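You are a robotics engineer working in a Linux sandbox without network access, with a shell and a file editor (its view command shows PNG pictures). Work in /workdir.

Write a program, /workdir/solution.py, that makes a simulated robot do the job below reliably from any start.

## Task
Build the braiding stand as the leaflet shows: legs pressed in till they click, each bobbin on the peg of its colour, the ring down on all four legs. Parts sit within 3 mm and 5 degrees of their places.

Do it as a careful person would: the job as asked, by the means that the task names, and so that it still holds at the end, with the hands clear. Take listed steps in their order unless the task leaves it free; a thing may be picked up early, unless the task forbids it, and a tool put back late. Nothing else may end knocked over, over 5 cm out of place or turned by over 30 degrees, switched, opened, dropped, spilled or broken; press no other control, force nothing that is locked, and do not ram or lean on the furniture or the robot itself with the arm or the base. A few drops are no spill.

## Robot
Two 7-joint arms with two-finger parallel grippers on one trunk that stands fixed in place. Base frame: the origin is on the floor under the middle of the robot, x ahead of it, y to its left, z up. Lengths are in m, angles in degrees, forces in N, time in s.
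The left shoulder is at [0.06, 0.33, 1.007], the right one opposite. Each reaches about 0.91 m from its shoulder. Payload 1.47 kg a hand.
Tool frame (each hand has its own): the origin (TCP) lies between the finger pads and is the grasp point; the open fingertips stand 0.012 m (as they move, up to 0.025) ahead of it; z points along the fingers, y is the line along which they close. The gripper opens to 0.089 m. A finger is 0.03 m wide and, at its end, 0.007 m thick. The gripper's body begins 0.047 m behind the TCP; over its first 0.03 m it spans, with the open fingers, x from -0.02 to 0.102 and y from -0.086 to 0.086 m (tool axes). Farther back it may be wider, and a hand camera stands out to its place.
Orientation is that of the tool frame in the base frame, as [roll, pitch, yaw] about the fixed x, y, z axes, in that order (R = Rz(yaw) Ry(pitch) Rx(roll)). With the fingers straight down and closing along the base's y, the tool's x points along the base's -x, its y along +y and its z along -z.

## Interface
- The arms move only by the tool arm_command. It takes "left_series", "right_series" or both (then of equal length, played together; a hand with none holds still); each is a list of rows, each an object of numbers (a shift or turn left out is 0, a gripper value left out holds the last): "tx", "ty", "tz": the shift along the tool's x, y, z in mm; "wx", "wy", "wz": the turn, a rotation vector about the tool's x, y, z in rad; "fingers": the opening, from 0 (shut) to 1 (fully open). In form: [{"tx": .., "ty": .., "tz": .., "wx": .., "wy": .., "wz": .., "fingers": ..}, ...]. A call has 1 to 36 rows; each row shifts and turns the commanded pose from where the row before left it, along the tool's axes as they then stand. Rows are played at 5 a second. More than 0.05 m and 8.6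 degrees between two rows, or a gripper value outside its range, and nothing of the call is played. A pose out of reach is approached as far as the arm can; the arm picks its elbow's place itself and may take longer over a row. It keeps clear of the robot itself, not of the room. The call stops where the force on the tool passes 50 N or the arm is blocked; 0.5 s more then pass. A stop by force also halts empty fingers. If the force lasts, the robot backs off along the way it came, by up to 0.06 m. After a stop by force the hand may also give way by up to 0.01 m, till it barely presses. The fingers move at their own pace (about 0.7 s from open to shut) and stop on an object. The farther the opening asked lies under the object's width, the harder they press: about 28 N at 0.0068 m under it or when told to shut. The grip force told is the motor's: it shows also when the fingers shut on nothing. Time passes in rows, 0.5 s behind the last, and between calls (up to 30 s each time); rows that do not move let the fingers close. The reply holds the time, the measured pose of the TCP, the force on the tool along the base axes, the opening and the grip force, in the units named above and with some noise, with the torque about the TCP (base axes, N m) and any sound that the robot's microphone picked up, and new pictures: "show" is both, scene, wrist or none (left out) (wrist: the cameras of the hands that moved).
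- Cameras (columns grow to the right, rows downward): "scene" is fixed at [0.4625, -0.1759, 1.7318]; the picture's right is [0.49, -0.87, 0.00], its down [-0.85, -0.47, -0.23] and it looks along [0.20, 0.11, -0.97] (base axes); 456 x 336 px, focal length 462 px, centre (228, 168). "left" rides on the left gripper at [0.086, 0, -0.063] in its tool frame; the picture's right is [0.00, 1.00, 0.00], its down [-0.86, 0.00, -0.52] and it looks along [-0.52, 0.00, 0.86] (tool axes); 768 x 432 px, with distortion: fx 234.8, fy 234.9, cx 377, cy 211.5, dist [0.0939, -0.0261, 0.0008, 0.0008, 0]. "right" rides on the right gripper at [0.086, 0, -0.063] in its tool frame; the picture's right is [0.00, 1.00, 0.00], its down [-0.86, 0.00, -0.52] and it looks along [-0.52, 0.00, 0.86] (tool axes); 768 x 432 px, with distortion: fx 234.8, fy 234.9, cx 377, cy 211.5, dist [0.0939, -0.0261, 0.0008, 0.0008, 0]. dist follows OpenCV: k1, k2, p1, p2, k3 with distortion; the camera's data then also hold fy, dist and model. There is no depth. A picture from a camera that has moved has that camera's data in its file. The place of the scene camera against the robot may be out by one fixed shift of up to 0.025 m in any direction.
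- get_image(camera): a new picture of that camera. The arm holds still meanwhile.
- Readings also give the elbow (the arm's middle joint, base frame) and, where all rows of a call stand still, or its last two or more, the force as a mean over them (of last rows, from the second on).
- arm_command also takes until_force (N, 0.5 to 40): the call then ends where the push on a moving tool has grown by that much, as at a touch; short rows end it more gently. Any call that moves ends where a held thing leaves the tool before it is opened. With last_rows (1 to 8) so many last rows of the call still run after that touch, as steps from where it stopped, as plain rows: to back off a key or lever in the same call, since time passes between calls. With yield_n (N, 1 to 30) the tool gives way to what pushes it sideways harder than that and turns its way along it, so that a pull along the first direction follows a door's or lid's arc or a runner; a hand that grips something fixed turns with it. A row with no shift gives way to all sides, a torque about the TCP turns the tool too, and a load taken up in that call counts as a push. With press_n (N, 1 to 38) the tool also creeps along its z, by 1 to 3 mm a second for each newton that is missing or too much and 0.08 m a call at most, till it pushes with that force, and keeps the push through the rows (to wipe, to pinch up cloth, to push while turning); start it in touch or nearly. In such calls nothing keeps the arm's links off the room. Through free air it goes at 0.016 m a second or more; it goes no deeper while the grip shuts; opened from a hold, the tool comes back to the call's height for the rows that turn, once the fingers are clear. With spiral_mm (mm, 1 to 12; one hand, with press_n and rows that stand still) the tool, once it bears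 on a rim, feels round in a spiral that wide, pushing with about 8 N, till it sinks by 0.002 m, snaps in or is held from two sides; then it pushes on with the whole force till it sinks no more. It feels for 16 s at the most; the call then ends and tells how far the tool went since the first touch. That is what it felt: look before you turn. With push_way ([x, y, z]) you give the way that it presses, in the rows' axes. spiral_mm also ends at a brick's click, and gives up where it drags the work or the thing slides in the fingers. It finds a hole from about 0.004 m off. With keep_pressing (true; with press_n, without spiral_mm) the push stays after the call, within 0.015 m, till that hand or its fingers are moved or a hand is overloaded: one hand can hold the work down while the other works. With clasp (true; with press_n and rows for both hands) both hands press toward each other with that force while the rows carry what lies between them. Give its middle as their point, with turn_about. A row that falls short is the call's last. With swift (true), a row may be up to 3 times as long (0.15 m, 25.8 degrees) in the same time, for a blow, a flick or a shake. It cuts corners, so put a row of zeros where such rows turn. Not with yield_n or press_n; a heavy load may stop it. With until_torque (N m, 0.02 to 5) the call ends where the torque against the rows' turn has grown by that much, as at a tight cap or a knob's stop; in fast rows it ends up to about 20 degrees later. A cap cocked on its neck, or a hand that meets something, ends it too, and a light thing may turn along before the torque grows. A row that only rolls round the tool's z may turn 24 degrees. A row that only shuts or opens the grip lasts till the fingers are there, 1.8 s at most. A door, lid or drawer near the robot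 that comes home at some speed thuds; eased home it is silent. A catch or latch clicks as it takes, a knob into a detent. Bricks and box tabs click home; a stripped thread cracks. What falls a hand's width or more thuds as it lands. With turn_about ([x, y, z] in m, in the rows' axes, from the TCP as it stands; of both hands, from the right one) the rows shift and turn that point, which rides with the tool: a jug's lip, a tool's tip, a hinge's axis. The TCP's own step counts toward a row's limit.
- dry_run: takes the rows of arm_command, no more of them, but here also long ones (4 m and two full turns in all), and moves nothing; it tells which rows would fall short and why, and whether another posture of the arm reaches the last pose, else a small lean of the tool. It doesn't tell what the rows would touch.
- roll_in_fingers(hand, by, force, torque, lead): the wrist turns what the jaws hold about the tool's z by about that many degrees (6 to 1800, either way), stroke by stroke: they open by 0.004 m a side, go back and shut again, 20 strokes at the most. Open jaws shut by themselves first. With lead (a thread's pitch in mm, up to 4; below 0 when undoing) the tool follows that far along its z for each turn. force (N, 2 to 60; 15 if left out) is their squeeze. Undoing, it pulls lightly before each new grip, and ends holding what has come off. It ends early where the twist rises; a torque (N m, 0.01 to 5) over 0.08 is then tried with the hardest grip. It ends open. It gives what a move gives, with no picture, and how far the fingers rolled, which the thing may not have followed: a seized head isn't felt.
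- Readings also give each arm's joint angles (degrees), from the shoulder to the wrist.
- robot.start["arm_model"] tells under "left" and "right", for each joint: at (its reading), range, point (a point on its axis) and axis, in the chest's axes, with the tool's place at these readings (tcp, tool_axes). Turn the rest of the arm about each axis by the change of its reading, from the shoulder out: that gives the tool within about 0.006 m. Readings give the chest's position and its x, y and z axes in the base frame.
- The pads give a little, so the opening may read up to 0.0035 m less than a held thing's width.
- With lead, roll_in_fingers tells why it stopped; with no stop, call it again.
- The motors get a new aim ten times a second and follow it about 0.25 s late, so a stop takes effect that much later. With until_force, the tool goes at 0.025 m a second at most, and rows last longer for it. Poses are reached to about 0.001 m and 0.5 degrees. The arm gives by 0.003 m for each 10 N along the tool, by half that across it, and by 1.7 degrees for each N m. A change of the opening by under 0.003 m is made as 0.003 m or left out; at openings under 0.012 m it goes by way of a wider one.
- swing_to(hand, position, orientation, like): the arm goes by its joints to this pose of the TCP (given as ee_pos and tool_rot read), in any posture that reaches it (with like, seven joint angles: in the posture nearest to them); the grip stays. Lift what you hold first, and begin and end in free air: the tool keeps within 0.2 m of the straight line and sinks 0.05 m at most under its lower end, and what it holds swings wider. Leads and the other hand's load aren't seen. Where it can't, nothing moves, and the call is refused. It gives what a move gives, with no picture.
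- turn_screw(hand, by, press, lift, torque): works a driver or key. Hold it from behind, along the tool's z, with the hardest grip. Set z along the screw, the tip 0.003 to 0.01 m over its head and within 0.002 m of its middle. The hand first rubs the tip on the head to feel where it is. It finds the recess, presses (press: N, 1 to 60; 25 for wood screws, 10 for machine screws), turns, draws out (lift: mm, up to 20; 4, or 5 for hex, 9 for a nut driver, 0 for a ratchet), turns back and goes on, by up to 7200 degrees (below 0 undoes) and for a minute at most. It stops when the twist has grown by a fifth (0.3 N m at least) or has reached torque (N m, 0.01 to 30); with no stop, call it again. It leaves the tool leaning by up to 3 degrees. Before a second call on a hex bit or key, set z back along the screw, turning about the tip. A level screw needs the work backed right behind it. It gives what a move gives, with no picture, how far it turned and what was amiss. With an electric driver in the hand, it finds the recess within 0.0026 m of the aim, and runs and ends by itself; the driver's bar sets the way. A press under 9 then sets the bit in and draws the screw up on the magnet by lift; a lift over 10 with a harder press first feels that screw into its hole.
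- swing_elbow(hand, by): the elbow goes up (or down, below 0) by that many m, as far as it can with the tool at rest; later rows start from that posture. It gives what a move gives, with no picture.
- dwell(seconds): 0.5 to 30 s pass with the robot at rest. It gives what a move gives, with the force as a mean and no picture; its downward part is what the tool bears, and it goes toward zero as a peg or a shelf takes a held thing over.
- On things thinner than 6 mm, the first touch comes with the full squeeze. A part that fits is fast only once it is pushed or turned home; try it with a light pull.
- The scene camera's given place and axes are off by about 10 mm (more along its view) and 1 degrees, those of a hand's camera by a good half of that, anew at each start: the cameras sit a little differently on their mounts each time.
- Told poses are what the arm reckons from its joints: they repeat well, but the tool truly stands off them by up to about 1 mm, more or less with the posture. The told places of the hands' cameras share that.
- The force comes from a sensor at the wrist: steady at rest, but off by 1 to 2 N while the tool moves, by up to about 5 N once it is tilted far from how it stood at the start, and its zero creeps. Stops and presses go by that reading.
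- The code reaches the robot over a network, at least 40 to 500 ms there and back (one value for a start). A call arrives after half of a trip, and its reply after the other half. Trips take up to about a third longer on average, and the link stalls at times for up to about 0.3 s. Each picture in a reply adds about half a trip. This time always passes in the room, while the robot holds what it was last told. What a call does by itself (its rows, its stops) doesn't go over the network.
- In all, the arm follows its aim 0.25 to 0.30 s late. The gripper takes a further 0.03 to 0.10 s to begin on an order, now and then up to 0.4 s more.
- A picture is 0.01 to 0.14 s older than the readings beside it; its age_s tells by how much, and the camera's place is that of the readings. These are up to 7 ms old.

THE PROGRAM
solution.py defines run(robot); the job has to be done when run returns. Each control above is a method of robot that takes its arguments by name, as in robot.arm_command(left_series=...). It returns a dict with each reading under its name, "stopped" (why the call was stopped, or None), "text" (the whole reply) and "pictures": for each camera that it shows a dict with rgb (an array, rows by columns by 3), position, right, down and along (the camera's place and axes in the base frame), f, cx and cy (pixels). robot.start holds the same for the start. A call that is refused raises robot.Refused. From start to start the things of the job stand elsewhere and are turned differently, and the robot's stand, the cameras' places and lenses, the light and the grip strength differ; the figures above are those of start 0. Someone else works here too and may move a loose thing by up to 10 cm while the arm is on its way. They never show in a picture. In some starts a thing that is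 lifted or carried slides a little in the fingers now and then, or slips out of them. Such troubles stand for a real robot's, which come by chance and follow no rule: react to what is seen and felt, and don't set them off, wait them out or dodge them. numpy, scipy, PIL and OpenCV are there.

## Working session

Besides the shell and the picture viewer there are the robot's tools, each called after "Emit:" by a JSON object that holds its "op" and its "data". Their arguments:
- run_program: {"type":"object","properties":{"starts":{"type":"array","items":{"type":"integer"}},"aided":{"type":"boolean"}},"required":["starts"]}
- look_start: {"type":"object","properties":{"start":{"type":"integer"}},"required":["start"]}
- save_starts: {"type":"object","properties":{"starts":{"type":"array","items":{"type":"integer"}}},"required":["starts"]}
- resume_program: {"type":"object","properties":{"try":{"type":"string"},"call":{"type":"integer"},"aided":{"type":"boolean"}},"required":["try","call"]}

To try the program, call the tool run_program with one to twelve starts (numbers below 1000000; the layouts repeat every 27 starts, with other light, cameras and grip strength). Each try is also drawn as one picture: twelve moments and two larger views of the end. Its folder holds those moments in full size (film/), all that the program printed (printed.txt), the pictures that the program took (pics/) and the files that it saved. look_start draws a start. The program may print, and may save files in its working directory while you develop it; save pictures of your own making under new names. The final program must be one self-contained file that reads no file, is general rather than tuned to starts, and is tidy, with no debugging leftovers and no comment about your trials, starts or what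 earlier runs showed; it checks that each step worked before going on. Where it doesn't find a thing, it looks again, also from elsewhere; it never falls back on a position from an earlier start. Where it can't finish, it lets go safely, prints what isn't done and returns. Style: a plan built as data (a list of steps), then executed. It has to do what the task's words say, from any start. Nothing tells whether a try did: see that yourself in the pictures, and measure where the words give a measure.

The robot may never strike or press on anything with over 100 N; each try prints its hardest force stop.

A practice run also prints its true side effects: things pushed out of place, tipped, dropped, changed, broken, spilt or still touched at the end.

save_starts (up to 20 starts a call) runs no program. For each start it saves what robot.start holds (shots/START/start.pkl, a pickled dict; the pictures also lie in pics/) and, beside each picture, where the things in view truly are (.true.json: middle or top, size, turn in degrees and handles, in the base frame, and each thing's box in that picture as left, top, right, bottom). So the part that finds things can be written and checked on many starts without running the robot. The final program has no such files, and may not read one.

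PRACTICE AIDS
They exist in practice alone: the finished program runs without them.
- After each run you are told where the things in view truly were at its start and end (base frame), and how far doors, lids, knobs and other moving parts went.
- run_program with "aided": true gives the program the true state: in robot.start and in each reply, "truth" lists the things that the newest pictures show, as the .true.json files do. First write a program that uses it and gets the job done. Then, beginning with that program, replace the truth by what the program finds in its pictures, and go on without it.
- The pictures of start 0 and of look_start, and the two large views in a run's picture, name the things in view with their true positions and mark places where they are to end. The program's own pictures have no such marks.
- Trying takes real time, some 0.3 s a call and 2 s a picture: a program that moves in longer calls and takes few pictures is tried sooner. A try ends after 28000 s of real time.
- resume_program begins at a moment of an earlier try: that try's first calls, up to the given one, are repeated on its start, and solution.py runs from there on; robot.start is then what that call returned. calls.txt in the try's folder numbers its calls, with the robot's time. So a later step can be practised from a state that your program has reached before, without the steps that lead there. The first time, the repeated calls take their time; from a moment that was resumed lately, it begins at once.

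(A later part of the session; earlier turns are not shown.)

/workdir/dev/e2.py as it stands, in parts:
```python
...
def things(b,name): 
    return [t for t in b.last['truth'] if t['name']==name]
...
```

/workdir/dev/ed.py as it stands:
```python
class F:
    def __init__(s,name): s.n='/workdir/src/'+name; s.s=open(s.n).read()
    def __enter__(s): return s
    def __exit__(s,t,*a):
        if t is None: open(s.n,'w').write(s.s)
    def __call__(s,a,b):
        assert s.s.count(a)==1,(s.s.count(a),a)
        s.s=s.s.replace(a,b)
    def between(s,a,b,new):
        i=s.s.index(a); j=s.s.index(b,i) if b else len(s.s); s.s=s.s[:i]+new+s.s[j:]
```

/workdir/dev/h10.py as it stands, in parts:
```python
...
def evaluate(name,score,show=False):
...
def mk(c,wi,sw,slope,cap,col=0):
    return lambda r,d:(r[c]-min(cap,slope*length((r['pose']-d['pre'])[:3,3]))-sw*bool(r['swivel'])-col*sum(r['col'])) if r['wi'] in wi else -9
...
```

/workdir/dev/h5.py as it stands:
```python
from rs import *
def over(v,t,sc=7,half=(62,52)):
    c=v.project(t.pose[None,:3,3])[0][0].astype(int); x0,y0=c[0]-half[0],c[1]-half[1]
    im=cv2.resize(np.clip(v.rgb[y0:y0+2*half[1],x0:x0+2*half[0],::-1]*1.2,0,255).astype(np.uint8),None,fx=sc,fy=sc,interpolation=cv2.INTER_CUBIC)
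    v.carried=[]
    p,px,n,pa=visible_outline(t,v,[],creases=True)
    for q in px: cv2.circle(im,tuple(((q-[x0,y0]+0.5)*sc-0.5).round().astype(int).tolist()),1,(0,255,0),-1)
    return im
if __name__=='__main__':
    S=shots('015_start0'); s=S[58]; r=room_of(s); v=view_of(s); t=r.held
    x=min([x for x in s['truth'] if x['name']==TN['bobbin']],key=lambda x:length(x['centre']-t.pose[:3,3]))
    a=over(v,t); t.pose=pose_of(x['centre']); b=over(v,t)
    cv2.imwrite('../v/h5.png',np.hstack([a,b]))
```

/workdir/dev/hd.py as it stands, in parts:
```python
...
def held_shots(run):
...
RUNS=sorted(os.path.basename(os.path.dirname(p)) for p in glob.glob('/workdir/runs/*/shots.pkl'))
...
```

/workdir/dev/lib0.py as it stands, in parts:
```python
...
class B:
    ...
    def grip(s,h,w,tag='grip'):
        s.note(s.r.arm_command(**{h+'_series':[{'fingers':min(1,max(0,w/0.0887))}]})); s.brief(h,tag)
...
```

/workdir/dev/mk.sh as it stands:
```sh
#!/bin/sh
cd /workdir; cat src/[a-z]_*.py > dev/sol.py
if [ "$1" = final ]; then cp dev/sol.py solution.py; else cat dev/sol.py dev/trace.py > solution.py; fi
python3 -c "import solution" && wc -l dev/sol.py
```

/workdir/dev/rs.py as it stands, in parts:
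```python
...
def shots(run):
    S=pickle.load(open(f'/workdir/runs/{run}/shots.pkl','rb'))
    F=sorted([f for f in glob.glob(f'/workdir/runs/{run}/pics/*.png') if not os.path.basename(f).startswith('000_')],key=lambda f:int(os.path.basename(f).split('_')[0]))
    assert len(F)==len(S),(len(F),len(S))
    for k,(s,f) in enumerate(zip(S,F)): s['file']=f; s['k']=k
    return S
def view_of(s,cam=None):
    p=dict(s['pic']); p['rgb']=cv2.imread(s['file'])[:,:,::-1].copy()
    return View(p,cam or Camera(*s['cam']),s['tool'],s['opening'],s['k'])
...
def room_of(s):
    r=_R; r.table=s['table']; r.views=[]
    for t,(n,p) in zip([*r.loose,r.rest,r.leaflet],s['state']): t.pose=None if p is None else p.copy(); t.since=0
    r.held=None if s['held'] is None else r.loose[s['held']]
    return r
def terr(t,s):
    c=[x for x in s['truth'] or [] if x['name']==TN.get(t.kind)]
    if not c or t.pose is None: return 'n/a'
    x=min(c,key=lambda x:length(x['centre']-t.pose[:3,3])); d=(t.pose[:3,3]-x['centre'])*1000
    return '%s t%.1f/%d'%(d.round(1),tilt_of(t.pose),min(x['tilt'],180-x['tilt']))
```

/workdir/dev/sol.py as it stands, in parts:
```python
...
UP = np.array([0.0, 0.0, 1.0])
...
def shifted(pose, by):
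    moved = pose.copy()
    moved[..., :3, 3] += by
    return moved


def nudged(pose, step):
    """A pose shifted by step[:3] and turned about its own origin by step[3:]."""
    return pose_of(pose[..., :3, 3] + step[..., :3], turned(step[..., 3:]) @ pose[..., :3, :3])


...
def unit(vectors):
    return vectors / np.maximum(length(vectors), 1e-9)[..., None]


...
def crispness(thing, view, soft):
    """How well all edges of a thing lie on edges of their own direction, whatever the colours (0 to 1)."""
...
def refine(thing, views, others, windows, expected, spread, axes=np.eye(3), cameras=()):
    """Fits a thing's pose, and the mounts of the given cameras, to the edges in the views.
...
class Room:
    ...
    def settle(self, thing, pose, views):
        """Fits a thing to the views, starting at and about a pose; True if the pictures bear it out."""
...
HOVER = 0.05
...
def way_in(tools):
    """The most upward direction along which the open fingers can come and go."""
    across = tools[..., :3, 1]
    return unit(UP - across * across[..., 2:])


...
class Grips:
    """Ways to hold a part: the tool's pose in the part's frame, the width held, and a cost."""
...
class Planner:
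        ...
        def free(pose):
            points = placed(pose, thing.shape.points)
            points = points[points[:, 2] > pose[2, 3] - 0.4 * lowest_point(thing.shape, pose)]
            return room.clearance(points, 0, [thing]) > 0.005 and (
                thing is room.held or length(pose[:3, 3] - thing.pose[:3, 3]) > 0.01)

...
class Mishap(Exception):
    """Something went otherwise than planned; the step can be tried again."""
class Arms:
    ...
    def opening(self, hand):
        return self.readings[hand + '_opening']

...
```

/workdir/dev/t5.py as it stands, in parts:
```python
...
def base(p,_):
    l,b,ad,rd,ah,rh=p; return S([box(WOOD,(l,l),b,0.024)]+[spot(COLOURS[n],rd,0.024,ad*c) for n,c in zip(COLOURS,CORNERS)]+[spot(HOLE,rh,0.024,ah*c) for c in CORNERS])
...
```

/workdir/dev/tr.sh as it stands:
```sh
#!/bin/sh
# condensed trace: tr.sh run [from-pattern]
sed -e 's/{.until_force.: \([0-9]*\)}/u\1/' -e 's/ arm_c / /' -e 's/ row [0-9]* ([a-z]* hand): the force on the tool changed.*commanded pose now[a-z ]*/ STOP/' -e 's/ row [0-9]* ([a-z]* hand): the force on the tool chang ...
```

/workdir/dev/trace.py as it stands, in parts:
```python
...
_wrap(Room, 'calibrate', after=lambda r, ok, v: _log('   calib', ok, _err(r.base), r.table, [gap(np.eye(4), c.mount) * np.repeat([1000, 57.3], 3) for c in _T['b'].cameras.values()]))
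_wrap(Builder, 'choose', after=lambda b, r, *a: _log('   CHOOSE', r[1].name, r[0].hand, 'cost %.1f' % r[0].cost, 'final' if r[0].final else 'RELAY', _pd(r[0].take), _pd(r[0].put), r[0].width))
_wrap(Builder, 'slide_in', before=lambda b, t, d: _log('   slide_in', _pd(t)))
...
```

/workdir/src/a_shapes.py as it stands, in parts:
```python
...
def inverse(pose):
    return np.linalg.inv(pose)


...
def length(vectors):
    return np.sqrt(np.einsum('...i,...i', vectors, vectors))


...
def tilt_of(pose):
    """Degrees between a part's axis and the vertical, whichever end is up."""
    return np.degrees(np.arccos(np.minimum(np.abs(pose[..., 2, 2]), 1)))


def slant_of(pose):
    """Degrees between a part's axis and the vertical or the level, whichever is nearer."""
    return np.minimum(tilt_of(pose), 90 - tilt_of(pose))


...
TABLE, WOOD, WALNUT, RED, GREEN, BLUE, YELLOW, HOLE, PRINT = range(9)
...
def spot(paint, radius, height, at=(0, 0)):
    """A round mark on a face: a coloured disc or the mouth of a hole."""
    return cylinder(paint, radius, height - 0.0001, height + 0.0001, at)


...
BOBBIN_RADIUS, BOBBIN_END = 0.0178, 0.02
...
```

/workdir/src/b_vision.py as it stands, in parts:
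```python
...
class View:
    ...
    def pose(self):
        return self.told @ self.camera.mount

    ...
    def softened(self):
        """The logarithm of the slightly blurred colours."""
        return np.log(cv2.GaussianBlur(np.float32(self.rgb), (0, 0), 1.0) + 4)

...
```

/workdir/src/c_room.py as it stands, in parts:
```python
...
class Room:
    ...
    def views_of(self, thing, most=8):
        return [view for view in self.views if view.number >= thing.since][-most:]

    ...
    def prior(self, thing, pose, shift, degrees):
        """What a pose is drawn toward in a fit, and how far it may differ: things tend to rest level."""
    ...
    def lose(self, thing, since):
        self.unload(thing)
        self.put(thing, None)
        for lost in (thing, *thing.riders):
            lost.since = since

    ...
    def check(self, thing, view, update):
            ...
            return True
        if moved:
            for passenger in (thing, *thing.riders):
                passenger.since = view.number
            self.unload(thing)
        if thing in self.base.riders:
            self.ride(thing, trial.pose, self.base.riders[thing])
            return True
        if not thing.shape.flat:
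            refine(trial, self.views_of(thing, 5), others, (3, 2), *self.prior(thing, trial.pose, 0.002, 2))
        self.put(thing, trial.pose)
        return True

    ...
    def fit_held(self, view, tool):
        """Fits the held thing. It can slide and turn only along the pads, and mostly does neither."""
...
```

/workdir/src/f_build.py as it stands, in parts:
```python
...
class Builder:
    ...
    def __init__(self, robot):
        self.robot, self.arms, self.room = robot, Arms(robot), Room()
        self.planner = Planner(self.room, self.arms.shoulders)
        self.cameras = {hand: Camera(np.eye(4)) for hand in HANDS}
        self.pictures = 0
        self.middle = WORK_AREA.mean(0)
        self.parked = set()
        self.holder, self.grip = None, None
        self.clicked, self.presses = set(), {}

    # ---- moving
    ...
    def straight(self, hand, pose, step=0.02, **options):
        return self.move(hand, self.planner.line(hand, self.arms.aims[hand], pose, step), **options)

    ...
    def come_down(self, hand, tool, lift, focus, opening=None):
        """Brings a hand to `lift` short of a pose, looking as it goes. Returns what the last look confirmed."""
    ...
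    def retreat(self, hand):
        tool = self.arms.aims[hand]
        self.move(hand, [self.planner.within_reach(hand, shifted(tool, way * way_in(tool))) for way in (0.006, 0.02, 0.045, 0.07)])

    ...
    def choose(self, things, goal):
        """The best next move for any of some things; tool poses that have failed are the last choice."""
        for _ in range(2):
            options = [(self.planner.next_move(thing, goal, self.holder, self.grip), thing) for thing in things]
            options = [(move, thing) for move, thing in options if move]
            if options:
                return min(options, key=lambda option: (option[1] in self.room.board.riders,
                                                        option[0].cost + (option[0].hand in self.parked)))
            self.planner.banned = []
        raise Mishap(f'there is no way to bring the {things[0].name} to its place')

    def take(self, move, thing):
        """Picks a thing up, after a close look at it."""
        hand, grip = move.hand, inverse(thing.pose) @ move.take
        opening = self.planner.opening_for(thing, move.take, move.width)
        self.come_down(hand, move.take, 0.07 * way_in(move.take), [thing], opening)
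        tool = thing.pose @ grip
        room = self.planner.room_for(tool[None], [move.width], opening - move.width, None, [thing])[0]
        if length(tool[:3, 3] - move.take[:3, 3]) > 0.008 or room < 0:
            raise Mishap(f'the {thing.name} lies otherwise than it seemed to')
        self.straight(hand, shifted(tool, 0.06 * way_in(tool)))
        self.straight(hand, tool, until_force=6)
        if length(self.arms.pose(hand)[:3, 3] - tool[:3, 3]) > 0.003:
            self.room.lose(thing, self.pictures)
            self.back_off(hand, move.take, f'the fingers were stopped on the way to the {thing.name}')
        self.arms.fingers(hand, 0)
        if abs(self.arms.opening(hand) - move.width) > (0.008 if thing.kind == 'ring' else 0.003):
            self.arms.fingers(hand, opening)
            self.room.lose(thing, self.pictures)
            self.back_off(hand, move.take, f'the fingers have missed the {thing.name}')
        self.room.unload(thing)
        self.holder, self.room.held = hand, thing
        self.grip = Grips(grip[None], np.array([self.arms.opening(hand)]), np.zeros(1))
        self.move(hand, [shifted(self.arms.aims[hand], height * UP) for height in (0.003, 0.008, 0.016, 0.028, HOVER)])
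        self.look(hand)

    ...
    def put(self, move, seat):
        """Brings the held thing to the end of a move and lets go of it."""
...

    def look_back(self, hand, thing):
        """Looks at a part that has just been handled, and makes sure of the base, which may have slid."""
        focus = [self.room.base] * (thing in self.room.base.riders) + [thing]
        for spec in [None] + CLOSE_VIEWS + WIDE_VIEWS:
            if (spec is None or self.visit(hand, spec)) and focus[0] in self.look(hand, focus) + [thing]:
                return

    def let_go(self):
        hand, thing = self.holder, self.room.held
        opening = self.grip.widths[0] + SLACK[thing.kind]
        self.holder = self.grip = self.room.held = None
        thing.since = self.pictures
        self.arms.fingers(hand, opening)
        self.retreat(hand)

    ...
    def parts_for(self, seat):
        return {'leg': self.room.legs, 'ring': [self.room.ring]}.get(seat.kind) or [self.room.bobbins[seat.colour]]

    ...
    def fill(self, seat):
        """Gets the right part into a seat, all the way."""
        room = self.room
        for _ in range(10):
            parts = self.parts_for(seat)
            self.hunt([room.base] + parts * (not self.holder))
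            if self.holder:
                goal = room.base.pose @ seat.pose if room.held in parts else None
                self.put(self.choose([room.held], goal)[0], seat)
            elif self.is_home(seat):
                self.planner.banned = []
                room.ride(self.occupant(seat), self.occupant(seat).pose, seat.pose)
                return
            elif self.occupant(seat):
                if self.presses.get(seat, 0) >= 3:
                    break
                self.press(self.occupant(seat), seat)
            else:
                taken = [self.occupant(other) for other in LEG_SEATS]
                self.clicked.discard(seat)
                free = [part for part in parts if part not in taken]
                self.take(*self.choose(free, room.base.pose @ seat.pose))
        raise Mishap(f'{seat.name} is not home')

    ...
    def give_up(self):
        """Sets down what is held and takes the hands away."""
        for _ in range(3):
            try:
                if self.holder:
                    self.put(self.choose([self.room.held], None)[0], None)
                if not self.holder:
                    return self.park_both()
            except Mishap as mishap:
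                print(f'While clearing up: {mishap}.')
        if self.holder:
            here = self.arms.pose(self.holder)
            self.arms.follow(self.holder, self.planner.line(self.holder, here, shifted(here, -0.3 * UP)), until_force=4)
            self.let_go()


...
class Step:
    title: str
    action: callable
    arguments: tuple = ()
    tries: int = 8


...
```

```bash
cd /workdir/dev; cat > h11.py <<'E'
import h10
from h10 import *
ALL=D
for d in ALL: d['endon']=abs(unit(d['ref'][:3,3]-d['eye'])@d['ref'][:3,2])
for nm,sel in (('endon',lambda d:d['endon']>0.9),('side',lambda d:d['endon']<=0.9)):
    h10.D=[d for d in ALL if sel(d)]; print(nm)
    for sw in (0.05,0.09,0.15,0.2,9): evaluate(f'sw{sw}',mk('c2',(0,),sw,8,0.05))
    for sl,cap in ((4,0.03),(15,0.08),(20,0.12)): evaluate(f'slope{sl} {cap}',mk('c2',(0,),0.2,sl,cap))
h10.D=ALL
evaluate('show',mk('c2',(0,),0.15,8,0.05),show=('same','slid'))
E
python h11.py
```

```text
endon
sw0.05                             same [1 1 3] [0.9 0. ] slid [1 0 3] [1.1 0. ] swiv [ 6 46 92] [1.4 7.2] 153
sw0.09                             same [1 1 3] [0.9 0. ] slid [1 0 3] [1.1 0. ] swiv [  5  56 100] [1.5 9.6] 153
sw0.15                             same [0 0 2] [0.9 0. ] slid [2 0 2] [1.1 0. ] swiv [  5  57 109] [ 1.6 10.3] 153
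sw0.2                              same [0 0 0] [1. 0.] slid [2 0 1] [1.1 0. ] swiv [ 10  62 117] [ 1.7 11.9] 153
sw9                                same [0 0 0] [1. 0.] slid [2 0 0] [1.1 0. ] swiv [ 41  96 153] [ 3.  15.9] 153
slope4 0.03                        same [1 0 0] [1.1 0. ] slid [2 0 1] [1.1 0. ] swiv [ 11  60 114] [ 1.7 11.8] 153
slope15 0.08                       same [0 0 0] [0.7 0. ] slid [3 0 1] [1.1 0. ] swiv [  7  65 122] [ 1.6 12.4] 153
slope20 0.12                       same [0 0 0] [0.7 0. ] slid [5 0 1] [1.1 0. ] swiv [  7  67 124] [ 1.7 12.6] 153
side
sw0.05                             same [1 0 0] [1.4 0. ] slid [2 0 0] [1.5 0. ] swiv [2 0 9] [1.6 2.5] 31
sw0.09                             same [1 0 0] [1.4 0. ] slid [2 0 0] [1.5 0. ] swiv [ 2  0 12] [2.2 2.8] 31
sw0.15                             same [1 0 0] [1.4 0. ] slid [2 0 0] [1.5 0. ] swiv [ 9  4 20] [3.2 9.6] 31
sw0.2                              same [1 0 0] [1.4 0. ] slid [2 0 0] [1.5 0. ] swiv [ 9  4 23] [ 3.3 11.2] 31
sw9                                same [1 0 0] [1.4 0. ] slid [2 0 0] [1.5 0. ] swiv [11  4 25] [ 3.6 12.1] 31
slope4 0.03                        same [1 0 0] [1.6 0. ] slid [2 0 0] [1.5 0. ] swiv [ 9  3 23] [ 3.3 11.2] 31
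slope15 0.08                       same [1 0 0] [1.2 0. ] slid [3 0 0] [1.7 0. ] swiv [ 6  4 23] [ 3.  11.2] 31
slope20 0.12                       same [1 0 0] [1.2 0. ] slid [3 0 0] [1.7 0. ] swiv [ 6  5 23] [ 3.1 11.2] 31
   023_start15 63 slid [-0.2 -0.7  5. ] 0 -0.008 0 0 0.74 [0. 0.]
   023_start21 47 same [ 0.8 -0.5 -0.1] 7 0.008 0.13 0 0.65 [0. 0.]
   023_start21 47 slid [ 1.1 -0.6 -4.6] 0 0.02 0 0 0.53 [0.05 0.  ]
   021_start13 48 same [ 1.1 -4.4  2. ] 0 0.0 0 0 0.6 [0.09 0.  ]
   021_start13 48 slid [ 1.2 -4.5  2. ] 0 0.004 0 0 0.6 [0.1 0. ]
   023_start15 60 slid [-0.3 -0.6  3.3] 7 0 -0.13 0 0.72 [0. 0.]
   023_start15 74 same [-1.4  0.1 -1.5] 8 0 -0.13 0 0.6 [0. 0.]
   023_start15 74 slid [-0.2 -0.5  1.9] 7 0 -0.13 0 0.64 [0. 0.]
   023_start22 50 slid [-0.4 -0.3  8. ] 0 -0.008 0 0 0.48 [0.23 0.  ]
show                               same [1 0 2] [1. 0.] slid [4 0 2] [1.2 0. ] swiv [ 14  61 129] [ 1.7 10.3] 184
```

```bash
cd /workdir/dev; python - <<'E'
from ed import F
with F('b_vision.py') as f:
    f("for solid in thing.shape.solids if solid.outlined]","for solid in thing.shape.solids if solid.outlined or creases]")
with F('a_shapes.py') as f:
    f("spot(HOLE, 0.0045, end * BOBBIN_END)","spot(HOLE, 0.0043, end * BOBBIN_END)")
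with F('c_room.py') as f:
    f('''    def fit_held(self, view, tool):
        """Fits the held thing. It can slide and turn only along the pads, and mostly does neither."""
        thing, soft, fits = self.held, view.softened(), []
''','''    def fit_held(self, view, tool):
        """Fits the held thing. It can slide and turn only along the pads, and mostly does neither."""
        thing, soft, fits = self.held, view.softened(), []
        end_on = abs(unit(thing.pose[:3, 3] - view.eye) @ thing.pose[:3, 2]) > 0.9
        swivel_doubt = 0.22 if thing.kind == 'bobbin' and end_on and not thing.shaken else 0.08
''')
    f("+ 0.09 * bool(swivel)","+ swivel_doubt * bool(swivel)")
    f('''            thing.pose = pose
        view.carried''','''            thing.pose, thing.shaken = pose, False
        view.carried''')
with F('a_shapes.py') as f:
    f('''        self.riders = {}  # the parts''','''        self.shaken = False  # may well have turned in the fingers since it was last seen
        self.riders = {}  # the parts''')
with F('f_build.py') as f:
    f('''        self.holder, self.room.held = hand, thing
''','''        self.holder, self.room.held, thing.shaken = hand, thing, slant_of(thing.pose) > 2
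''')
    f('''        self.planner.banned.append((hand, tool))
        self.retreat(hand)
''','''        self.planner.banned.append((hand, tool))
        if self.holder:
            self.room.held.shaken = True
        self.retreat(hand)
''')
E
cat > h12.py <<'E'
"""replay carries with the current fit_held"""
from hd import *
np.set_printoptions(precision=1,suppress=True)
part=int(sys.argv[1]); kinds=sys.argv[2].split(','); st={}
for i,run in enumerate([r for r in RUNS if r>='015']):
    if i%2!=part: continue
    try: H=held_shots(run)
    except Exception: continue
    for s in H:
        if s['kind'] not in kinds or run=='015_start0' and s['k']>80: continue
        r=room_of(s); t=r.held
        if s['first']: grip=inverse(s['tool'])@s['pre']; t.shaken=slant_of(s['pre'])>2
        t.pose=s['tool']@grip; q=r.fit_held(view_of(s),s['tool']); grip=inverse(s['tool'])@t.pose
        if not s['true']: continue
        e=(t.pose[:3,3]-s['true']['centre'])*1000; e0=(s['post'][:3,3]-s['true']['centre'])*1000; tt=min(s['true']['tilt'],180-s['true']['tilt'])
        st.setdefault(s['kind'],[]).append((length(e),length(e0),abs(tilt_of(t.pose)-tt),abs(tilt_of(s['post'])-tt),q))
        if length(e)>4.5 or abs(tilt_of(t.pose)-tt)>3.5: print(run,s['k'],s['name'],'F'*s['first'],e,'t%.0f/%d'%(tilt_of(t.pose),tt),'was',e0,'q%.2f'%q)
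for k,x in st.items(): print(k,len(x),np.mean(x,0).round(2).tolist(),np.min(x,0)[-1])
E
time (python h12.py 0 bobbin,ring,leg & python h12.py 1 bobbin,ring,leg; wait)
```

```text
015_start2 35 leg F [ 0.9 -1.7  4.5] t0/0 was [ 1.1 -2.   3.4] q0.52
021_start13 47 green bobbin F [-2.3 -1.6  4.5] t90/90 was [-2.3 -1.6  4.5] q0.64
021_start13 49 green bobbin  [ 0.2 -4.1  2.7] t0/0 was [ 0.3 -4.9  3.1] q0.63
leg 72 [1.72, 1.74, 0.3, 0.34, 0.64] 0.44872254532582373
bobbin 79 [2.0, 2.42, 0.34, 0.47, 0.63] 0.4789314857178113
ring 15 [1.23, 1.22, 0.26, 0.24, 0.77] 0.7400849953464514
023_start1 37 green bobbin F [ 0.9 -2.8  4.3] t13/0 was [0.8 0.8 1.4] q0.60
023_start1 38 green bobbin  [-0.1 -2.8  6.2] t13/0 was [ 2.  -0.4 -3.3] q0.56
023_start1 39 green bobbin  [-0.6 -3.7 -1.2] t13/0 was [ 1.6 -1.2 -3. ] q0.64
023_start15 41 green bobbin F [-2.9  1.1  5. ] t16/14 was [-2.9  1.1  4.8] q0.65
023_start15 42 green bobbin  [-2.6 -1.6  4.1] t0/2 was [-2.7 -1.6  4.9] q0.69
023_start15 52 blue bobbin F [-4.2  1.5 -3.7] t0/0 was [-4.9  1.6 -9.3] q0.49
023_start15 53 blue bobbin  [-1.8  0.2  4.4] t0/1 was [-1.7  0.1  4.7] q0.70
023_start15 55 blue bobbin  [-2.2  0.1  4. ] t0/0 was [-2.1  0.1  3. ] q0.74
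023_start15 59 yellow bobbin F [-1.5  0.1  4.3] t0/0 was [-1.6  0.1  3.1] q0.55
023_start15 60 yellow bobbin  [-3.9  2.2 -1.8] t0/1 was [-4.   2.3 -2.5] q0.52
023_start15 61 yellow bobbin  [-3.7 -0.6 -2.8] t0/1 was [-9.2 -3.3 -3.4] q0.50
023_start15 62 yellow bobbin  [-2.6  0.9  5.2] t22/22 was [-6.6  4.4 -5.6] q0.68
023_start15 63 yellow bobbin  [-2.6  0.2  5.8] t22/22 was [-6.2  3.5 -6.3] q0.72
023_start15 68 yellow bobbin F [ 0.8 -2.4  2.6] t90/86 was [-0.5 -2.   2.7] q0.56
023_start15 69 yellow bobbin  [-4.5  0.5  2.1] t0/4 was [-4.6  0.7  1.5] q0.74
023_start15 70 yellow bobbin  [-4.2  0.7  2.8] t0/4 was [-4.5  0.8  1.7] q0.75
023_start15 74 red bobbin F [-3.9  1.4 -3.1] t0/0 was [-10.    3.2  -3.2] q0.41
leg 84 [1.73, 1.76, 0.29, 0.32, 0.65] 0.4751770865323972
bobbin 108 [2.28, 2.7, 0.93, 1.71, 0.64] 0.40869350474214217
ring 14 [1.85, 1.85, 0.25, 0.25, 0.76] 0.6946908018065783
real	1m44.009s
user	3m4.855s
sys	0m2.057s
```

```bash
cd /workdir/dev; ./tr.sh 023_start1 | sed -n '/== put the green/,/== put the blue/p' | cut -c1-170 | head -32; cat > h13.py <<'E'
from hd import *
from h5 import over
np.set_printoptions(precision=1,suppress=True)
s=[s for s in held_shots('023_start1') if s['k']==37][0]; v=view_of(s); soft=v.softened(); r=room_of(s); thing=r.held; tool=s['tool']; pre=s['pre']
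rows=[]
for drop,swivel in [(d,0) for d in np.arange(-0.012,0.025,0.004).round(3)]+list(itertools.product((0,0.008),(-0.5,-0.3,-0.13,0.13,0.3,0.5))):
    trial=copy(thing); turn=nudged(tool,np.r_[0,0,0,swivel*tool[:3,1]])@inverse(tool)
    trial.pose=shifted(turn@pre,-drop*way_in(tool))
    refine(trial,[v],[],(9,5,3),trial.pose,[0.003,0.001,0.003,0.003,0.03 if swivel else 0.002,0.003],axes=tool[:3,:3])
    rows.append((crispness(trial,v,soft),drop,swivel,trial))
rows.sort(key=lambda x:-x[0])
for c,d,w,t in rows[:8]: print('%.2f'%c,d,w,terr(t,s))
best0=[x for x in rows if x[2]==0][0]; print(best0[:3])
cv2.imwrite('../v/h13.png',np.hstack([over(v,rows[0][3],3,(80,75)),over(v,best0[3],3,(80,75))]))
E
python h13.py
```

```text
== put the green bobbin on its peg
 CHOOSE green bobbin right cost 3.0 final [.5825 .2048 .7768|93.5 30.4 0.0] [.7226 -.1912 .7950|44.9 49.9 0.2] .0356
136 232s l 6 [.6232 -.0606 1.0200|-36.2 40.4 0.0] o29.5 F [-0.1 0.1 -0.3]
137 234s swing l 0 [.4598 .3606 1.0199|-14.9 35.0 -0.2] o29.5 F [-0.1 0.2 -0.1] J [-10 -36 1 153 26 33 -42] 
139 239s r 21 [.5813 .2052 1.0180|93.3 30.5 0.4] o52.8 F [0.3 0.5 -0.2] J [29 47 19 49 11 65 -55] 
 look 34 green bobbin err[0.6 -3.5 3.5] t16.9/0
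 MISHAP things are not quite as they seemed
 CHOOSE green bobbin right cost 3.5 final [.5849 .1981 .7774|92.7 33.1 0.0] [.7226 -.1912 .7950|44.9 49.9 0.2] .0356
142 242s r 2 [.5856 .1973 1.0199|92.9 33.0 -0.4] o52.8 F [-0.1 0.8 -0.2]
 look 35 green bobbin err[0.7 -4.3 3.1] t14.4/0
144 250s r 10 u6 [.5846 .1982 .8460|92.6 32.8 0.1] o52.8 F [-0.1 0.7 0.4]
 look 36 green bobbin err[1. -3.9 1.5] t13.0/0
146 251s r 2 [.5856 .1963 .8347|92.5 37.1 0.1] o52.8 F [0.3 1. 0.3]
147 255s r 4 u6 [.5849 .1969 .7747|92.5 37.1 0.1] o52.8 F [0.4 0.5 0.5]
148 256s r 1 [.5849 .1968 .7745|92.5 37.1 0.1] o36.0 F [0.5 0.5 0.5]
149 258s r 6 [.5852 .1961 .8249|92.5 37.1 0.2] o36.0 F [0. 0.7 -0.4]
 held 37 0.63 green bobbin err[0.8 0.8 1.4] t0.2/0 chg [0.9 4.4 0. 12.7 0.6 -0. ]
 look 37 
 CHOOSE green bobbin right cost 1.7 final [.5852 .1961 .8249|92.5 37.1 0.2] [.7222 -.1929 .7967|55.7 37.2 0.2] 0.036
152 264s r 21 [.7224 -.1928 .9516|55.6 36.8 0.2] o36.0 F [0.3 0.4 -0.2] J [-9 27 18 94 32 39 -72] 
 held 38 0.64 green bobbin err[2. -0.4 -3.3] t0.5/0 chg [0.7 -0.7 -4.4 -0. 0. 0. ]
 look 38 base err[-0.1 0.3 -0.3] t0.0/0 y0.1
154 270s r 7 u6 [.7219 -.1922 .8463|55.6 36.9 0.2] o36.0 F [-0.1 0.2 -0.1]
 held 39 0.74 green bobbin err[1.6 -1.2 -3. ] t0.4/0 chg [0. -0.4 0.6 -0. 0. 0. ]
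 look 39 base err[0.1 0.5 -0.3] t0.1/0 y0.0
 slide_in [.7219 -.1908 .8009|55.7 37.2 0.0]
156 273s r 2 u5 [.7219 -.1905 .8331|55.8 37.3 -0.1] o36.0 F [0.2 0.3 0. ]
157 277s r 18 u8 [.7225 -.1911 .7985|55.7 37.3 -0.0] o36.0 F [0.5 -0.5 1.1] J STOP
158 278s r 1 [.7224 -.1911 .7983|55.7 37.3 -0.0] o42.8 F [0.2 0.4 0.5]
159 279s r 5 [.7224 -.1912 .8683|55.8 37.3 -0.1] o42.8 F [0.3 0.4 0.2]
 look 40 base err[-0. 0.3 -0.2] t0.1/0 y0.1; green bobbin err[0.5 -1. -0.1] t0.0/0
== put the blue bobbin on its peg
0.71 0 0.3 [0.6 0.8 3.1] t0.2/0
0.70 0 0.13 [ 0.8 -0.5  2.2] t5.1/0
0.64 0.008 0.3 [ 1.2  0.8 -2.8] t0.2/0
0.63 0 -0.13 [ 1.1 -4.4  1.3] t19.4/0
0.62 0.0 0 [ 0.9 -2.8  4.3] t12.9/0
0.61 -0.008 0 [ 0.5 -2.6  6.9] t12.9/0
0.60 -0.004 0 [ 0.7 -2.6  5.9] t12.9/0
0.56 0.008 0.13 [ 1.2 -0.6 -3.3] t5.1/0
(np.float32(0.6209687), np.float64(0.0), 0)
```

View /workdir/v/h13.png

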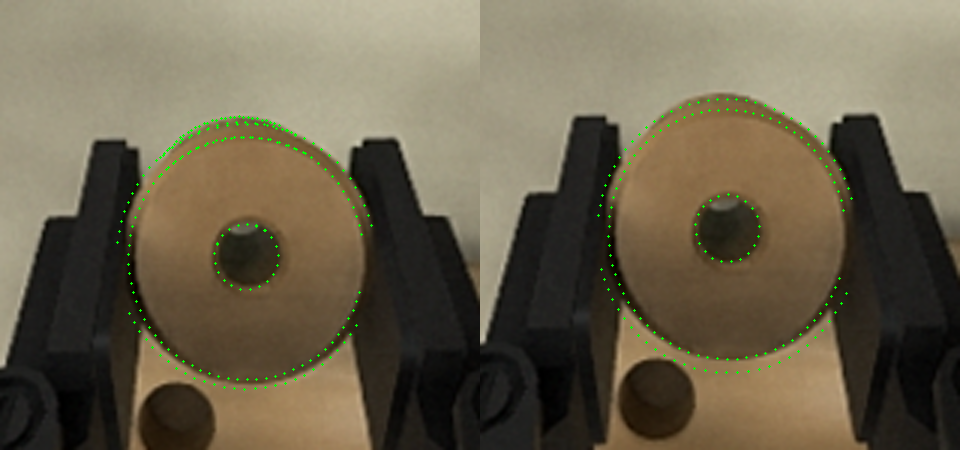

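```bash
cd /workdir/dev; cat > h14.py <<'E'
"""slanted bobbins at focus looks: stepwise update against a fresh multi-start fit"""
from hd import *
import re
np.set_printoptions(precision=1,suppress=True)
for run in [r for r in RUNS if r>='021']:
    try: S=shots(run)
    except Exception: continue
    for line in open(f'/workdir/runs/{run}/trace.txt'):
        m=re.match(r'\s+look (\d+) (\w+ bobbin) err(\[.*?\]) t([\d.]+)/(\d+)',line)
        if not m: continue
        est,true=float(m[4]),int(m[5])
        if not (2<est<88 or 2<true<88): continue
        k=int(m[1]); s=S[k]; r=room_of(s); t=[t for t in r.loose if t.name==m[2]][0]
        out=[]
        for n in (2,5):
            views=[]
            for q in S[k-n+1:k+1]:
                v=view_of(q); 
                if q['held'] is not None: c=copy(r.loose[q['held']]); c.pose=q['state'][q['held']][1]; v.carried=[c]
                views.append(v)
            p=t.pose.copy(); ok=r.settle(t,p,views); out.append(terr(t,s)); t.pose=p
        print(run,k,m[2],m[3],est,true,'|',*out)
E
python h14.py; grep -E "find .*green" ../runs/023_start1/trace.txt
```

```text
022_start17 33 green bobbin [-0.2 -0.2  1.3] 47.2 46 | [-0.1 -0.1  1. ] t46.6/46 [-0.1 -0.1  1.3] t47.6/46
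022_start17 34 green bobbin [ 0.2 -0.1  0.6] 47.2 46 | [ 0.1 -0.3 -1.7] t48.5/46 [ 0.2 -0.   0.7] t46.5/46
023_start1 34 green bobbin [ 0.6 -3.5  3.5] 16.9 0 | [ 1.2 -3.5  2. ] t9.9/0 [ 1.2 -3.5  2. ] t9.9/0
023_start1 35 green bobbin [ 0.7 -4.3  3.1] 14.4 0 | [ 0.5 -0.1 -0.3] t0.0/0 [ 0.5 -0.1 -0.3] t0.0/0
023_start1 36 green bobbin [ 1.  -3.9  1.5] 13.0 0 | [ 0.9 -0.3 -0.3] t0.0/0 [ 0.9 -0.3 -0.3] t0.0/0
023_start15 34 green bobbin [-2.2  0.8  0.6] 16.3 17 | [-1.4  1.2 -0.3] t14.8/17 [-3.  -0.   2.3] t16.6/17
023_start15 35 green bobbin [-2.4  1.4  0.6] 15.2 17 | [-1.5 -2.7  2.1] t0.0/17 [-2.   1.4 -0.1] t15.8/17
023_start15 39 green bobbin [-2.6  2.5 -0.3] 16.8 17 | [-2.7  1.8 -0.4] t16.6/17 [-2.8  1.6  1.1] t14.8/17
023_start15 40 green bobbin [-2.8  0.9  0.8] 15.7 17 | [-3.2 -0.7  3.9] t14.0/17 [-2.8  1.3  0.3] t15.1/17
023_start15 67 yellow bobbin [ 0.3 -1.5  0.2] 90.0 86 | [-2.1 -1.3  1.4] t90.0/86 [ 0.3 -1.6  0.1] t90.0/86
023_start16 34 green bobbin [-0.9 -0.   0. ] 16.8 17 | [-0.7 -0.  -0.5] t15.9/17 [-0.9 -0.   0. ] t16.8/17
023_start16 35 green bobbin [-1.1  0.3  0.2] 17.5 17 | [-1.7 -3.7 -4.5] t0.0/17 [-0.9  0.1  0. ] t16.7/17
   find 8 green bobbin err[-0.7 -0.5 -1.3] t19.6/17
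```

```bash
cd /workdir/dev; cat > ce.py <<'E'
import re,glob,sys,numpy as np
np.set_printoptions(precision=1,suppress=True)
for p in sorted(glob.glob('/workdir/runs/02[1-9]*/trace.txt')):
    L=open(p).read().split('\n'); hand=None; E={'l':[],'r':[]}; B={'l':[],'r':[]}; cal=''
    for i,l in enumerate(L):
        m=re.match(r'\d+ \d+s arm_c ([lr]) ',l)
        if m: hand=m[1]; low='until_force' in l
        if 'calib' in l: cal=re.sub(r'\s+',' ',re.sub(r'array|[()]|, 0\.7\d+| 0\.7\d+','',l))
        m=re.match(r'\s+look \d+ (leg|\w+ bobbin|base) err\[(.*?)\]',l)
        if m and low: (B if m[1]=='base' else E)[hand].append(np.array(m[2].split(),float))
    if not cal or not E['l']+E['r']: continue
    print(p.split('/')[3],*['%s %s/%s'%(h,np.median(E[h],0)[:2] if E[h] else '',np.median(B[h],0)[:2] if B[h] else '') for h in 'lr'],cal[12:])
E
python ce.py
```

```text
021_start0 l [-0.6  0.7]/[-0.9 -0.1] r [0.1 0.7]/[-0.1  0.1] base err[-0.1 0.5 -0.1] t0.0/0 y0.5 [[ 0.7, 1.3, 20.5, -0.2, -0.5, -0.5], [-2.6, -5.1, 12.7, 0.3, 0.1, -0.2]]
021_start13 l [-1.5 -0.7]/[-1.6 -0.4] r [-1.2 -1.1]/[ 0.  -0.6] base err[-0.7 0. 0.7] t0.0/0 y0.2 [[ 3.1, 2.2, -12.6, 0.2, -0.2, 0.4], [-3.4, -1.6, -0.5, -0.1, -0.1, 0.3]]
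021_start5 l [ 0.3 -0.7]/[ 1.1 -0.5] r [ 0.7 -0.5]/[ 1.8 -1.1] base err[ 1.3 -0.7 -0.6] t0.1/0 y0.4 [[ 2.8, -0.9, -7.4, 0.7, -0.5, 0.2], [-3.9, -6.2, 0.2, -0.4, -0.1, -0.1]]
022_start1 l [ 0.7 -0.9]/[ 0.1 -1. ] r [-0.1  0. ]/[0.  0.1] base err[-0.1 -0.6 0.2] t0.1/0 y-0.1 [[-1.6, 2. , 2.5, -1.2, -0.4, -0. ], [-3.6, -2.4, -4.4, -0.5, 0.1, 0.4]]
022_start12 l [ 0.5 -0.5]/[ 0.  -0.3] r / base err[-0. -0.2 -0.3] t0.0/0 y0.5 [[-0.2, -3.6, 7.7, -0.3, -0.2, 0. ], [ 3.8, -0.5, 5.7, -0.9, -0. , -0.1]]
022_start15 l [-2.2 -0.8]/[-2.7  0.1] r [-2.4  2.5]/ base err[-1.5 1.2 0.8] t0.0/0 y0.3 [[ 6.6, -3.5, -8.6, -0. , -0.1, -0.1], [ 2.3, 5.9, 7.7, 0.2, 0.4, -0. ]]
022_start16 l [-0.7 -0.2]/[-0.4  0.5] r [-0.7 -0.3]/[-0.2  0.6] base err[-1. 0.5 -0.2] t0.1/0 y-0.2 [[ 1.9, -0.4, -3.5, 0.1, -0.4, 0.2], [ 1.1, 1.9, -7.7, -0.3, -0.2, 0. ]]
022_start17 l [ 0.1 -0.8]/[ 0.5 -0.7] r [ 0.1 -0.2]/[ 0.  -0.3] base err[ 0.4 -0.5 -0.3] t0.0/0 y-0.3 [[ 0.9, -4.7, 7.3, -0.5, 0.6, -0.5], [-8. , -1.4, 7.6, -0.1, 0.5, -0.2]]
022_start21 l [-1.8 -0.7]/[-1.5 -0.1] r /[ 0.  -0.2] base err[-0.4 -0.2 -0.3] t0.0/0 y-0.6 [[-4.4, -4.8, -1.2, 0.1, 0.1, -0.7], [ 3.3, 0.3, -15.4, 0.1, 0.1, 0.3]]
022_start22 l [-0.3  0.2]/[0.1 0.2] r [0.6 0.3]/[ 0.8 -0.6] base err[ 0.6 0.6 -0.3] t0.0/0 y0.4 [[ 1.3, -1.3, -11.9, 0.3, 0.2, -0.4], [ 4.8, -0.9, -8.3, 0.6, 0.1, -0.2]]
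022_start23 l [0.  0.9]/[0.8 1. ] r [0.1 0.9]/[-0.9 -0.3] base err[1. 0.5 0.5] t0.1/0 y0.0 [[-4.1, 0.6, -4.5, 0.1, -0.4, 0. ], [0.7, 9.2, 4.8, 0.3, 0.6, 0.5]]
022_start6 l [ 0.3 -1.4]/[ 0.7 -1.2] r /[ 0.7 -1.3] base err[ 1.4 -1.4 -0.3] t0.0/0 y-0.4 [[ 6.5, -5.8, 6.1, -0.3, 1. , -0.7], [-0.2, 4.7, -3.6, -0.3, -0.2, 0.2]]
023_start1 l [ 0.3 -0.5]/[-0.2 -0.3] r [ 0.2 -2.6]/[-0.5  0.2] base err[-0.1 -0.4 -0.3] t0.1/0 y-0.1 [[-2.1, 3. , 3.3, -1. , -0.3, -0. ], [-2.9, -2.7, -3.8, -0.5, -0. , 0.4]]
023_start12 l [ 0.4 -0.8]/[ 0.  -0.5] r [-0.9 -0.7]/[-0.8  0. ] base err[ 0. -0.3 -0. ] t0.0/0 y0.4 [[ 0.6, -4. , 7.4, -0.3, -0.3, 0.1], [ 4.2, -0.4, 5.5, -0.9, -0.1, -0. ]]
023_start15 l [-2.5  0.4]/[-2.7  0.6] r [-2.2 -0.4]/[-2.5  0.6] base err[-1.5 1.4 0.9] t0.0/0 y0.3 [[ 6.3, -2.9, -8.7, 0.1, -0. , 0. ], [2.2, 5.7, 7.4, 0.1, 0.4, 0. ]]
023_start16 l [-0.6  0. ]/[-0.4  0.4] r [-0.8  0.8]/[-0.3  0.9] base err[-1.2 0.5 -0.5] t0.1/0 y-0.2 [[ 1.8, -0.7, -3.5, 0.1, -0.4, 0.2], [ 0.3, 1.8, -7.6, -0.3, -0.1, -0. ]]
023_start21 l [-0.8 -0.7]/[-1.4  0.5] r [-0.9 -0.2]/[0.  0.3] base err[-0.3 -0. 0. ] t0.0/0 y-0.5 [[-4.9, -4.4, -1.1, 0.2, 0.2, -0.8], [ 2.9, 0.4, -15.6, 0.1, 0.1, 0.3]]
023_start22 l [-0.1  0.9]/[0.5 0.6] r [0.  0.3]/[ 0.2 -0.1] base err[0.7 0.6 0.1] t0.0/0 y0.4 [[ 0.1, -1.3, -12.1, 0.3, 0.4, -0.4], [ 3.9, -0.7, -8.9, 0.6, 0.2, -0.1]]
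023_start6 l [ 0.6 -1.9]/[ 0.5 -1.7] r [-0.4 -1.9]/[ 0.7 -1.6] base err[ 1.3 -1.6 0.3] t0.0/0 y-0.4 [[ 7.1, -6.1, 5.3, -0.3, 0.9, -0.6], [ 0.2, 4.9, -4.3, -0.3, -0.2, 0.1]]
```

```bash
cd /workdir/dev; ./tr.sh 023_start15 | sed -n '/== put the green/,/== put the blue/p' | cut -c1-190 | head -34; python - <<'E'
from rs import *
np.set_printoptions(precision=1,suppress=True)
S=shots('023_start15'); s=S[35]; r=room_of(s)
for x in s['truth']: print(x['name'],np.array(x['centre'])*1000,x['tilt'],x['yaw'])
a=view_of(S[35]).rgb[100:330,230:540,::-1]; b=view_of(S[36]).rgb[100:330,230:540,::-1]
cv2.imwrite('../v/g1.png',cv2.resize(np.hstack([a,b]),None,fx=2,fy=2,interpolation=cv2.INTER_CUBIC))
E
```

```text
== put the green bobbin on its peg
 CHOOSE green bobbin right cost 8.6 final [.7559 .0816 .7777|-34.3 39.8 19.0] [.7251 -.1301 .7979|44.9 50.0 0.1] .0356
137 257s l 6 [.6157 -.0092 1.0209|-25.9 39.9 0.1] o29.6 F [-0.3 0. -0.3]
138 260s swing l 0 [.4594 .3600 1.0208|-15.3 35.0 0.1] o29.6 F [-0.7 0.2 -0.2] J [-10 -37 1 153 26 33 -42] 
140 265s r 19 [.7498 .0658 1.0197|-34.0 39.9 18.8] o43.2 F [0.8 0.3 -0.4] J [17 52 41 53 -71 61 89] 
 look 34 green bobbin err[-2.2 0.8 0.6] t16.3/17
142 274s r 10 u6 [.7496 .0652 .8459|-34.0 39.9 18.8] o43.2 F [1. 0.1 -0.1]
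 look 35 green bobbin err[-2.4 1.4 0.6] t15.2/17
144 276s r 2 [.7512 .0696 .8368|-32.8 40.0 16.8] o43.2 F [1. 0.5 -0.2]
145 279s r 5 u6 [.7554 .0807 .7863|-32.4 39.9 16.1] o43.2 F [0.8 0.1 0.3] J STOP
146 281s r 5 [.7506 .0667 .8549|-32.4 39.8 16.2] o43.2 F [0.9 0.4 0. ]
 look 36 
 MISHAP the fingers were stopped on the way to the green bobbin
 find 1 green bobbin LOST
149 284s r 4 [.7499 .0667 .9212|-32.4 39.8 16.3] o43.2 F [1. 0.4 -0.2]
150 288s r 17 [.6280 -.1183 .9202|44.9 25.0 0.1] o88.7 F [0.8 0.2 0.3] J [-47 45 76 110 -51 41 4] 
 look 37 
 find 2 green bobbin LOST
153 293s r 2 [.6279 -.1185 .9408|44.9 25.0 0.1] o88.7 F [0.6 0.6 0.5]
154 297s r 13 [.5178 -.1280 .9405|-5.2 52.2 0.1] o88.7 F [1.3 0.4 -0.1] J [-52 -33 73 146 -57 -4 96] 
 look 38 
 find 3 green bobbin err[-2.5 2.6 -0.2] t16.5/17
 CHOOSE green bobbin left cost 13.6 RELAY [.7620 .0879 .7776|-75.0 33.5 0.0] [.6483 .2077 .8036|0.0 50.0 0.0] .0356
156 303s r 4 [.5178 -.1286 1.0199|-5.1 52.1 0.1] o88.7 F [1. 0.2 -0.3]
157 306s swing r 0 [.4600 -.3592 1.0211|15.0 35.0 -0.2] o88.7 F [0.6 0.8 -0.3] J [-10 -37 1 153 25 33 -41] 
159 311s l 15 [.7617 .0873 1.0206|-75.0 33.3 -0.1] o52.5 F [-0.9 0.2 -0.3] J [8 48 5 45 26 72 -69] 
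 look 39 green bobbin err[-2.6 2.5 -0.3] t16.8/17
161 320s l 10 u6 [.7616 .0875 .8484|-75.0 33.4 -0.1] o52.5 F [-0.6 0.3 -0.4]
 look 40 green bobbin err[-2.8 0.9 0.8] t15.7/17
163 322s l 2 [.7619 .0870 .8381|-74.9 34.3 -0.4] o52.5 F [-0.3 0.5 -0.3]
164 325s l 4 u6 [.7611 .0861 .7791|-74.9 34.4 -0.4] o52.5 F [-0.7 0.1 -0.1]
165 327s l 1 [.7611 .0862 .7792|-74.9 34.4 -0.4] o35.7 F [-0.3 0.3 -0.1]
166 329s l 6 [.7615 .0861 .8294|-74.9 34.3 -0.4] o35.7 F [-0.4 0.2 -0.7]
 held 41 0.65 green bobbin err[-2.9 1.1 4.8] t15.7/14 chg [-0.8 -0.5 2.2 0. -0. -0. ]
braiding stand base [660. -50. 763.] 0 -90.0
braiding bobbin [689. 136. 771.] 0 10.0
braiding bobbin [810. 176. 760.] 0 99.0
braiding bobbin [766.  80. 764.] 17 88.0
braiding bobbin [631. 136. 771.] 0 -40.0
braiding ring [ 652. -257.  776.] 0 -89.0
stand leg [699. -89. 807.] 0 -108.0
stand leg [699. -11. 807.] 0 -98.0
stand leg [621. -89. 807.] 0 -110.0
stand leg [621. -11. 807.] 0 -101.0
leg board [660. 170. 755.] 0 -90.0
leaflet [967. -65. 873.] 0 -92.0
spool pack [572. 475. 759.] 0 -95.0
spool pack [660. 475. 759.] 0 -84.0
ring rest [ 652. -257.  753.] 0 -89.0
spool pack [572. 569. 759.] 0 -86.0
```

View /workdir/v/g1.png

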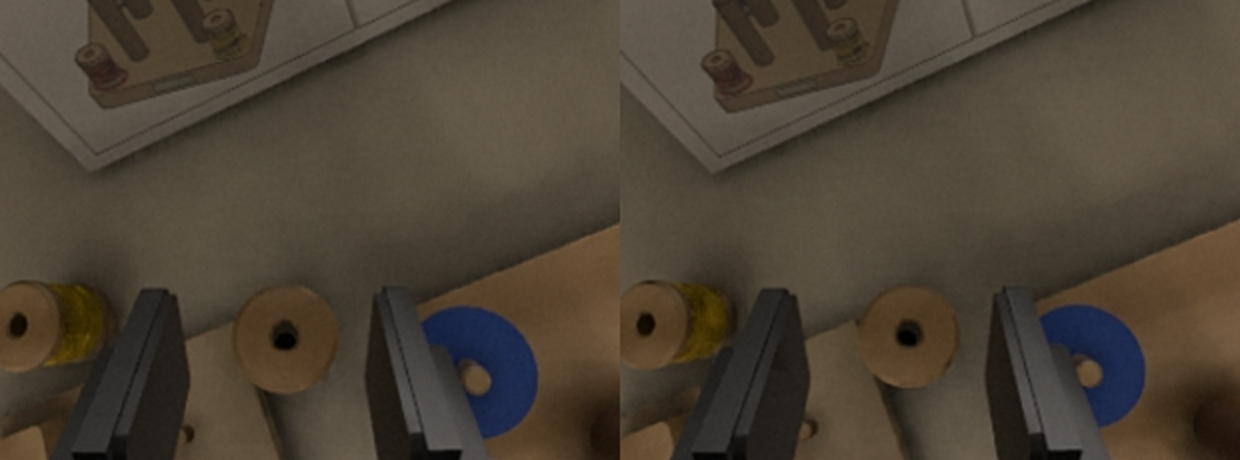

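```bash
cd /workdir/dev; python - <<'E'
from ed import F
with F('c_room.py') as f:
    f("swivel_doubt = 0.22 if thing.kind == 'bobbin' and end_on and not thing.shaken else 0.08",
      "swivel_doubt = 0.04 if thing.shaken else 0.22 if thing.kind == 'bobbin' and end_on else 0.08")
    f('''        if not thing.shape.flat:
            refine(trial, self.views_of(thing, 5), others, (3, 2), *self.prior(thing, trial.pose, 0.002, 2))
''','''        views = self.views_of(thing, 5)
        if len(views) > 2 and slant_of(trial.pose) > 2 and self.settle(thing, trial.pose, views):
            return True
        if not thing.shape.flat:
            refine(trial, views, others, (3, 2), *self.prior(thing, trial.pose, 0.002, 2))
''')
with F('f_build.py') as f:
    f('''        self.holder, self.grip = None, None
''','''        self.holder, self.grip = None, None
        self.taken_at, self.misses = None, 0  # where the held part was taken, and how often it has not gone in
''')
    f('''        """The best next move for any of some things; tool poses that have failed are the last choice."""''',
      '''        """The best next move for any of some things, and that thing; tool poses that have failed are the last choice."""''')
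    f('''        raise Mishap(f'there is no way to bring the {things[0].name} to its place')
''','''        return None, None
''')
    f('''        self.grip = Grips(grip[None], np.array([self.arms.opening(hand)]), np.zeros(1))
''','''        self.grip = Grips(grip[None], np.array([self.arms.opening(hand)]), np.zeros(1))
        self.taken_at, self.misses = tool, 0
''')
    f('''            self.room.held.shaken = True
''','''            self.room.held.shaken, self.misses = True, self.misses + 1
''')
    f('''    def look_back(self, hand, thing):''','''    def put_back(self):
        """Sets the held thing down where it was taken from."""
        hand, thing = self.holder, self.room.held
        self.come_down(hand, self.taken_at, HOVER * UP, [])
        self.straight(hand, shifted(self.taken_at, -0.002 * UP), step=0.003, until_force=4)
        self.let_go()
        self.room.lose(thing, self.pictures)

    def carry_on(self, seat):
        """Takes the held thing toward a seat, or else to a place from where it can be taken anew."""
        fits = seat is not None and self.room.held in self.parts_for(seat) and self.misses < 2
        move, _ = self.choose([self.room.held], self.room.base.pose @ seat.pose if fits else None)
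        if move is None or self.misses > 3:
            self.put_back()
        else:
            self.put(move, seat)

    def look_back(self, hand, thing):''')
    f('''                goal = room.base.pose @ seat.pose if room.held in parts else None
                self.put(self.choose([room.held], goal)[0], seat)
''','''                self.carry_on(seat)
''')
    f('''                self.take(*self.choose(free, room.base.pose @ seat.pose))
''','''                move, thing = self.choose(free, room.base.pose @ seat.pose)
                if move is None:
                    for part in free:
                        room.lose(part, self.pictures)
                    raise Mishap(f'there is no way to bring the {free[0].name} to its place')
                self.take(move, thing)
''')
    f('''                    self.put(self.choose([self.room.held], None)[0], None)
''','''                    self.carry_on(None)
''')
    f("tries: int = 8","tries: int = 10")
E
sed -i "s/_wrap(Builder, 'choose', after=lambda b, r, \*a: _log(/_wrap(Builder, 'choose', after=lambda b, r, *a: r[0] and _log(/" trace.py; ./mk.sh
```

```text
1806 dev/sol.py
```

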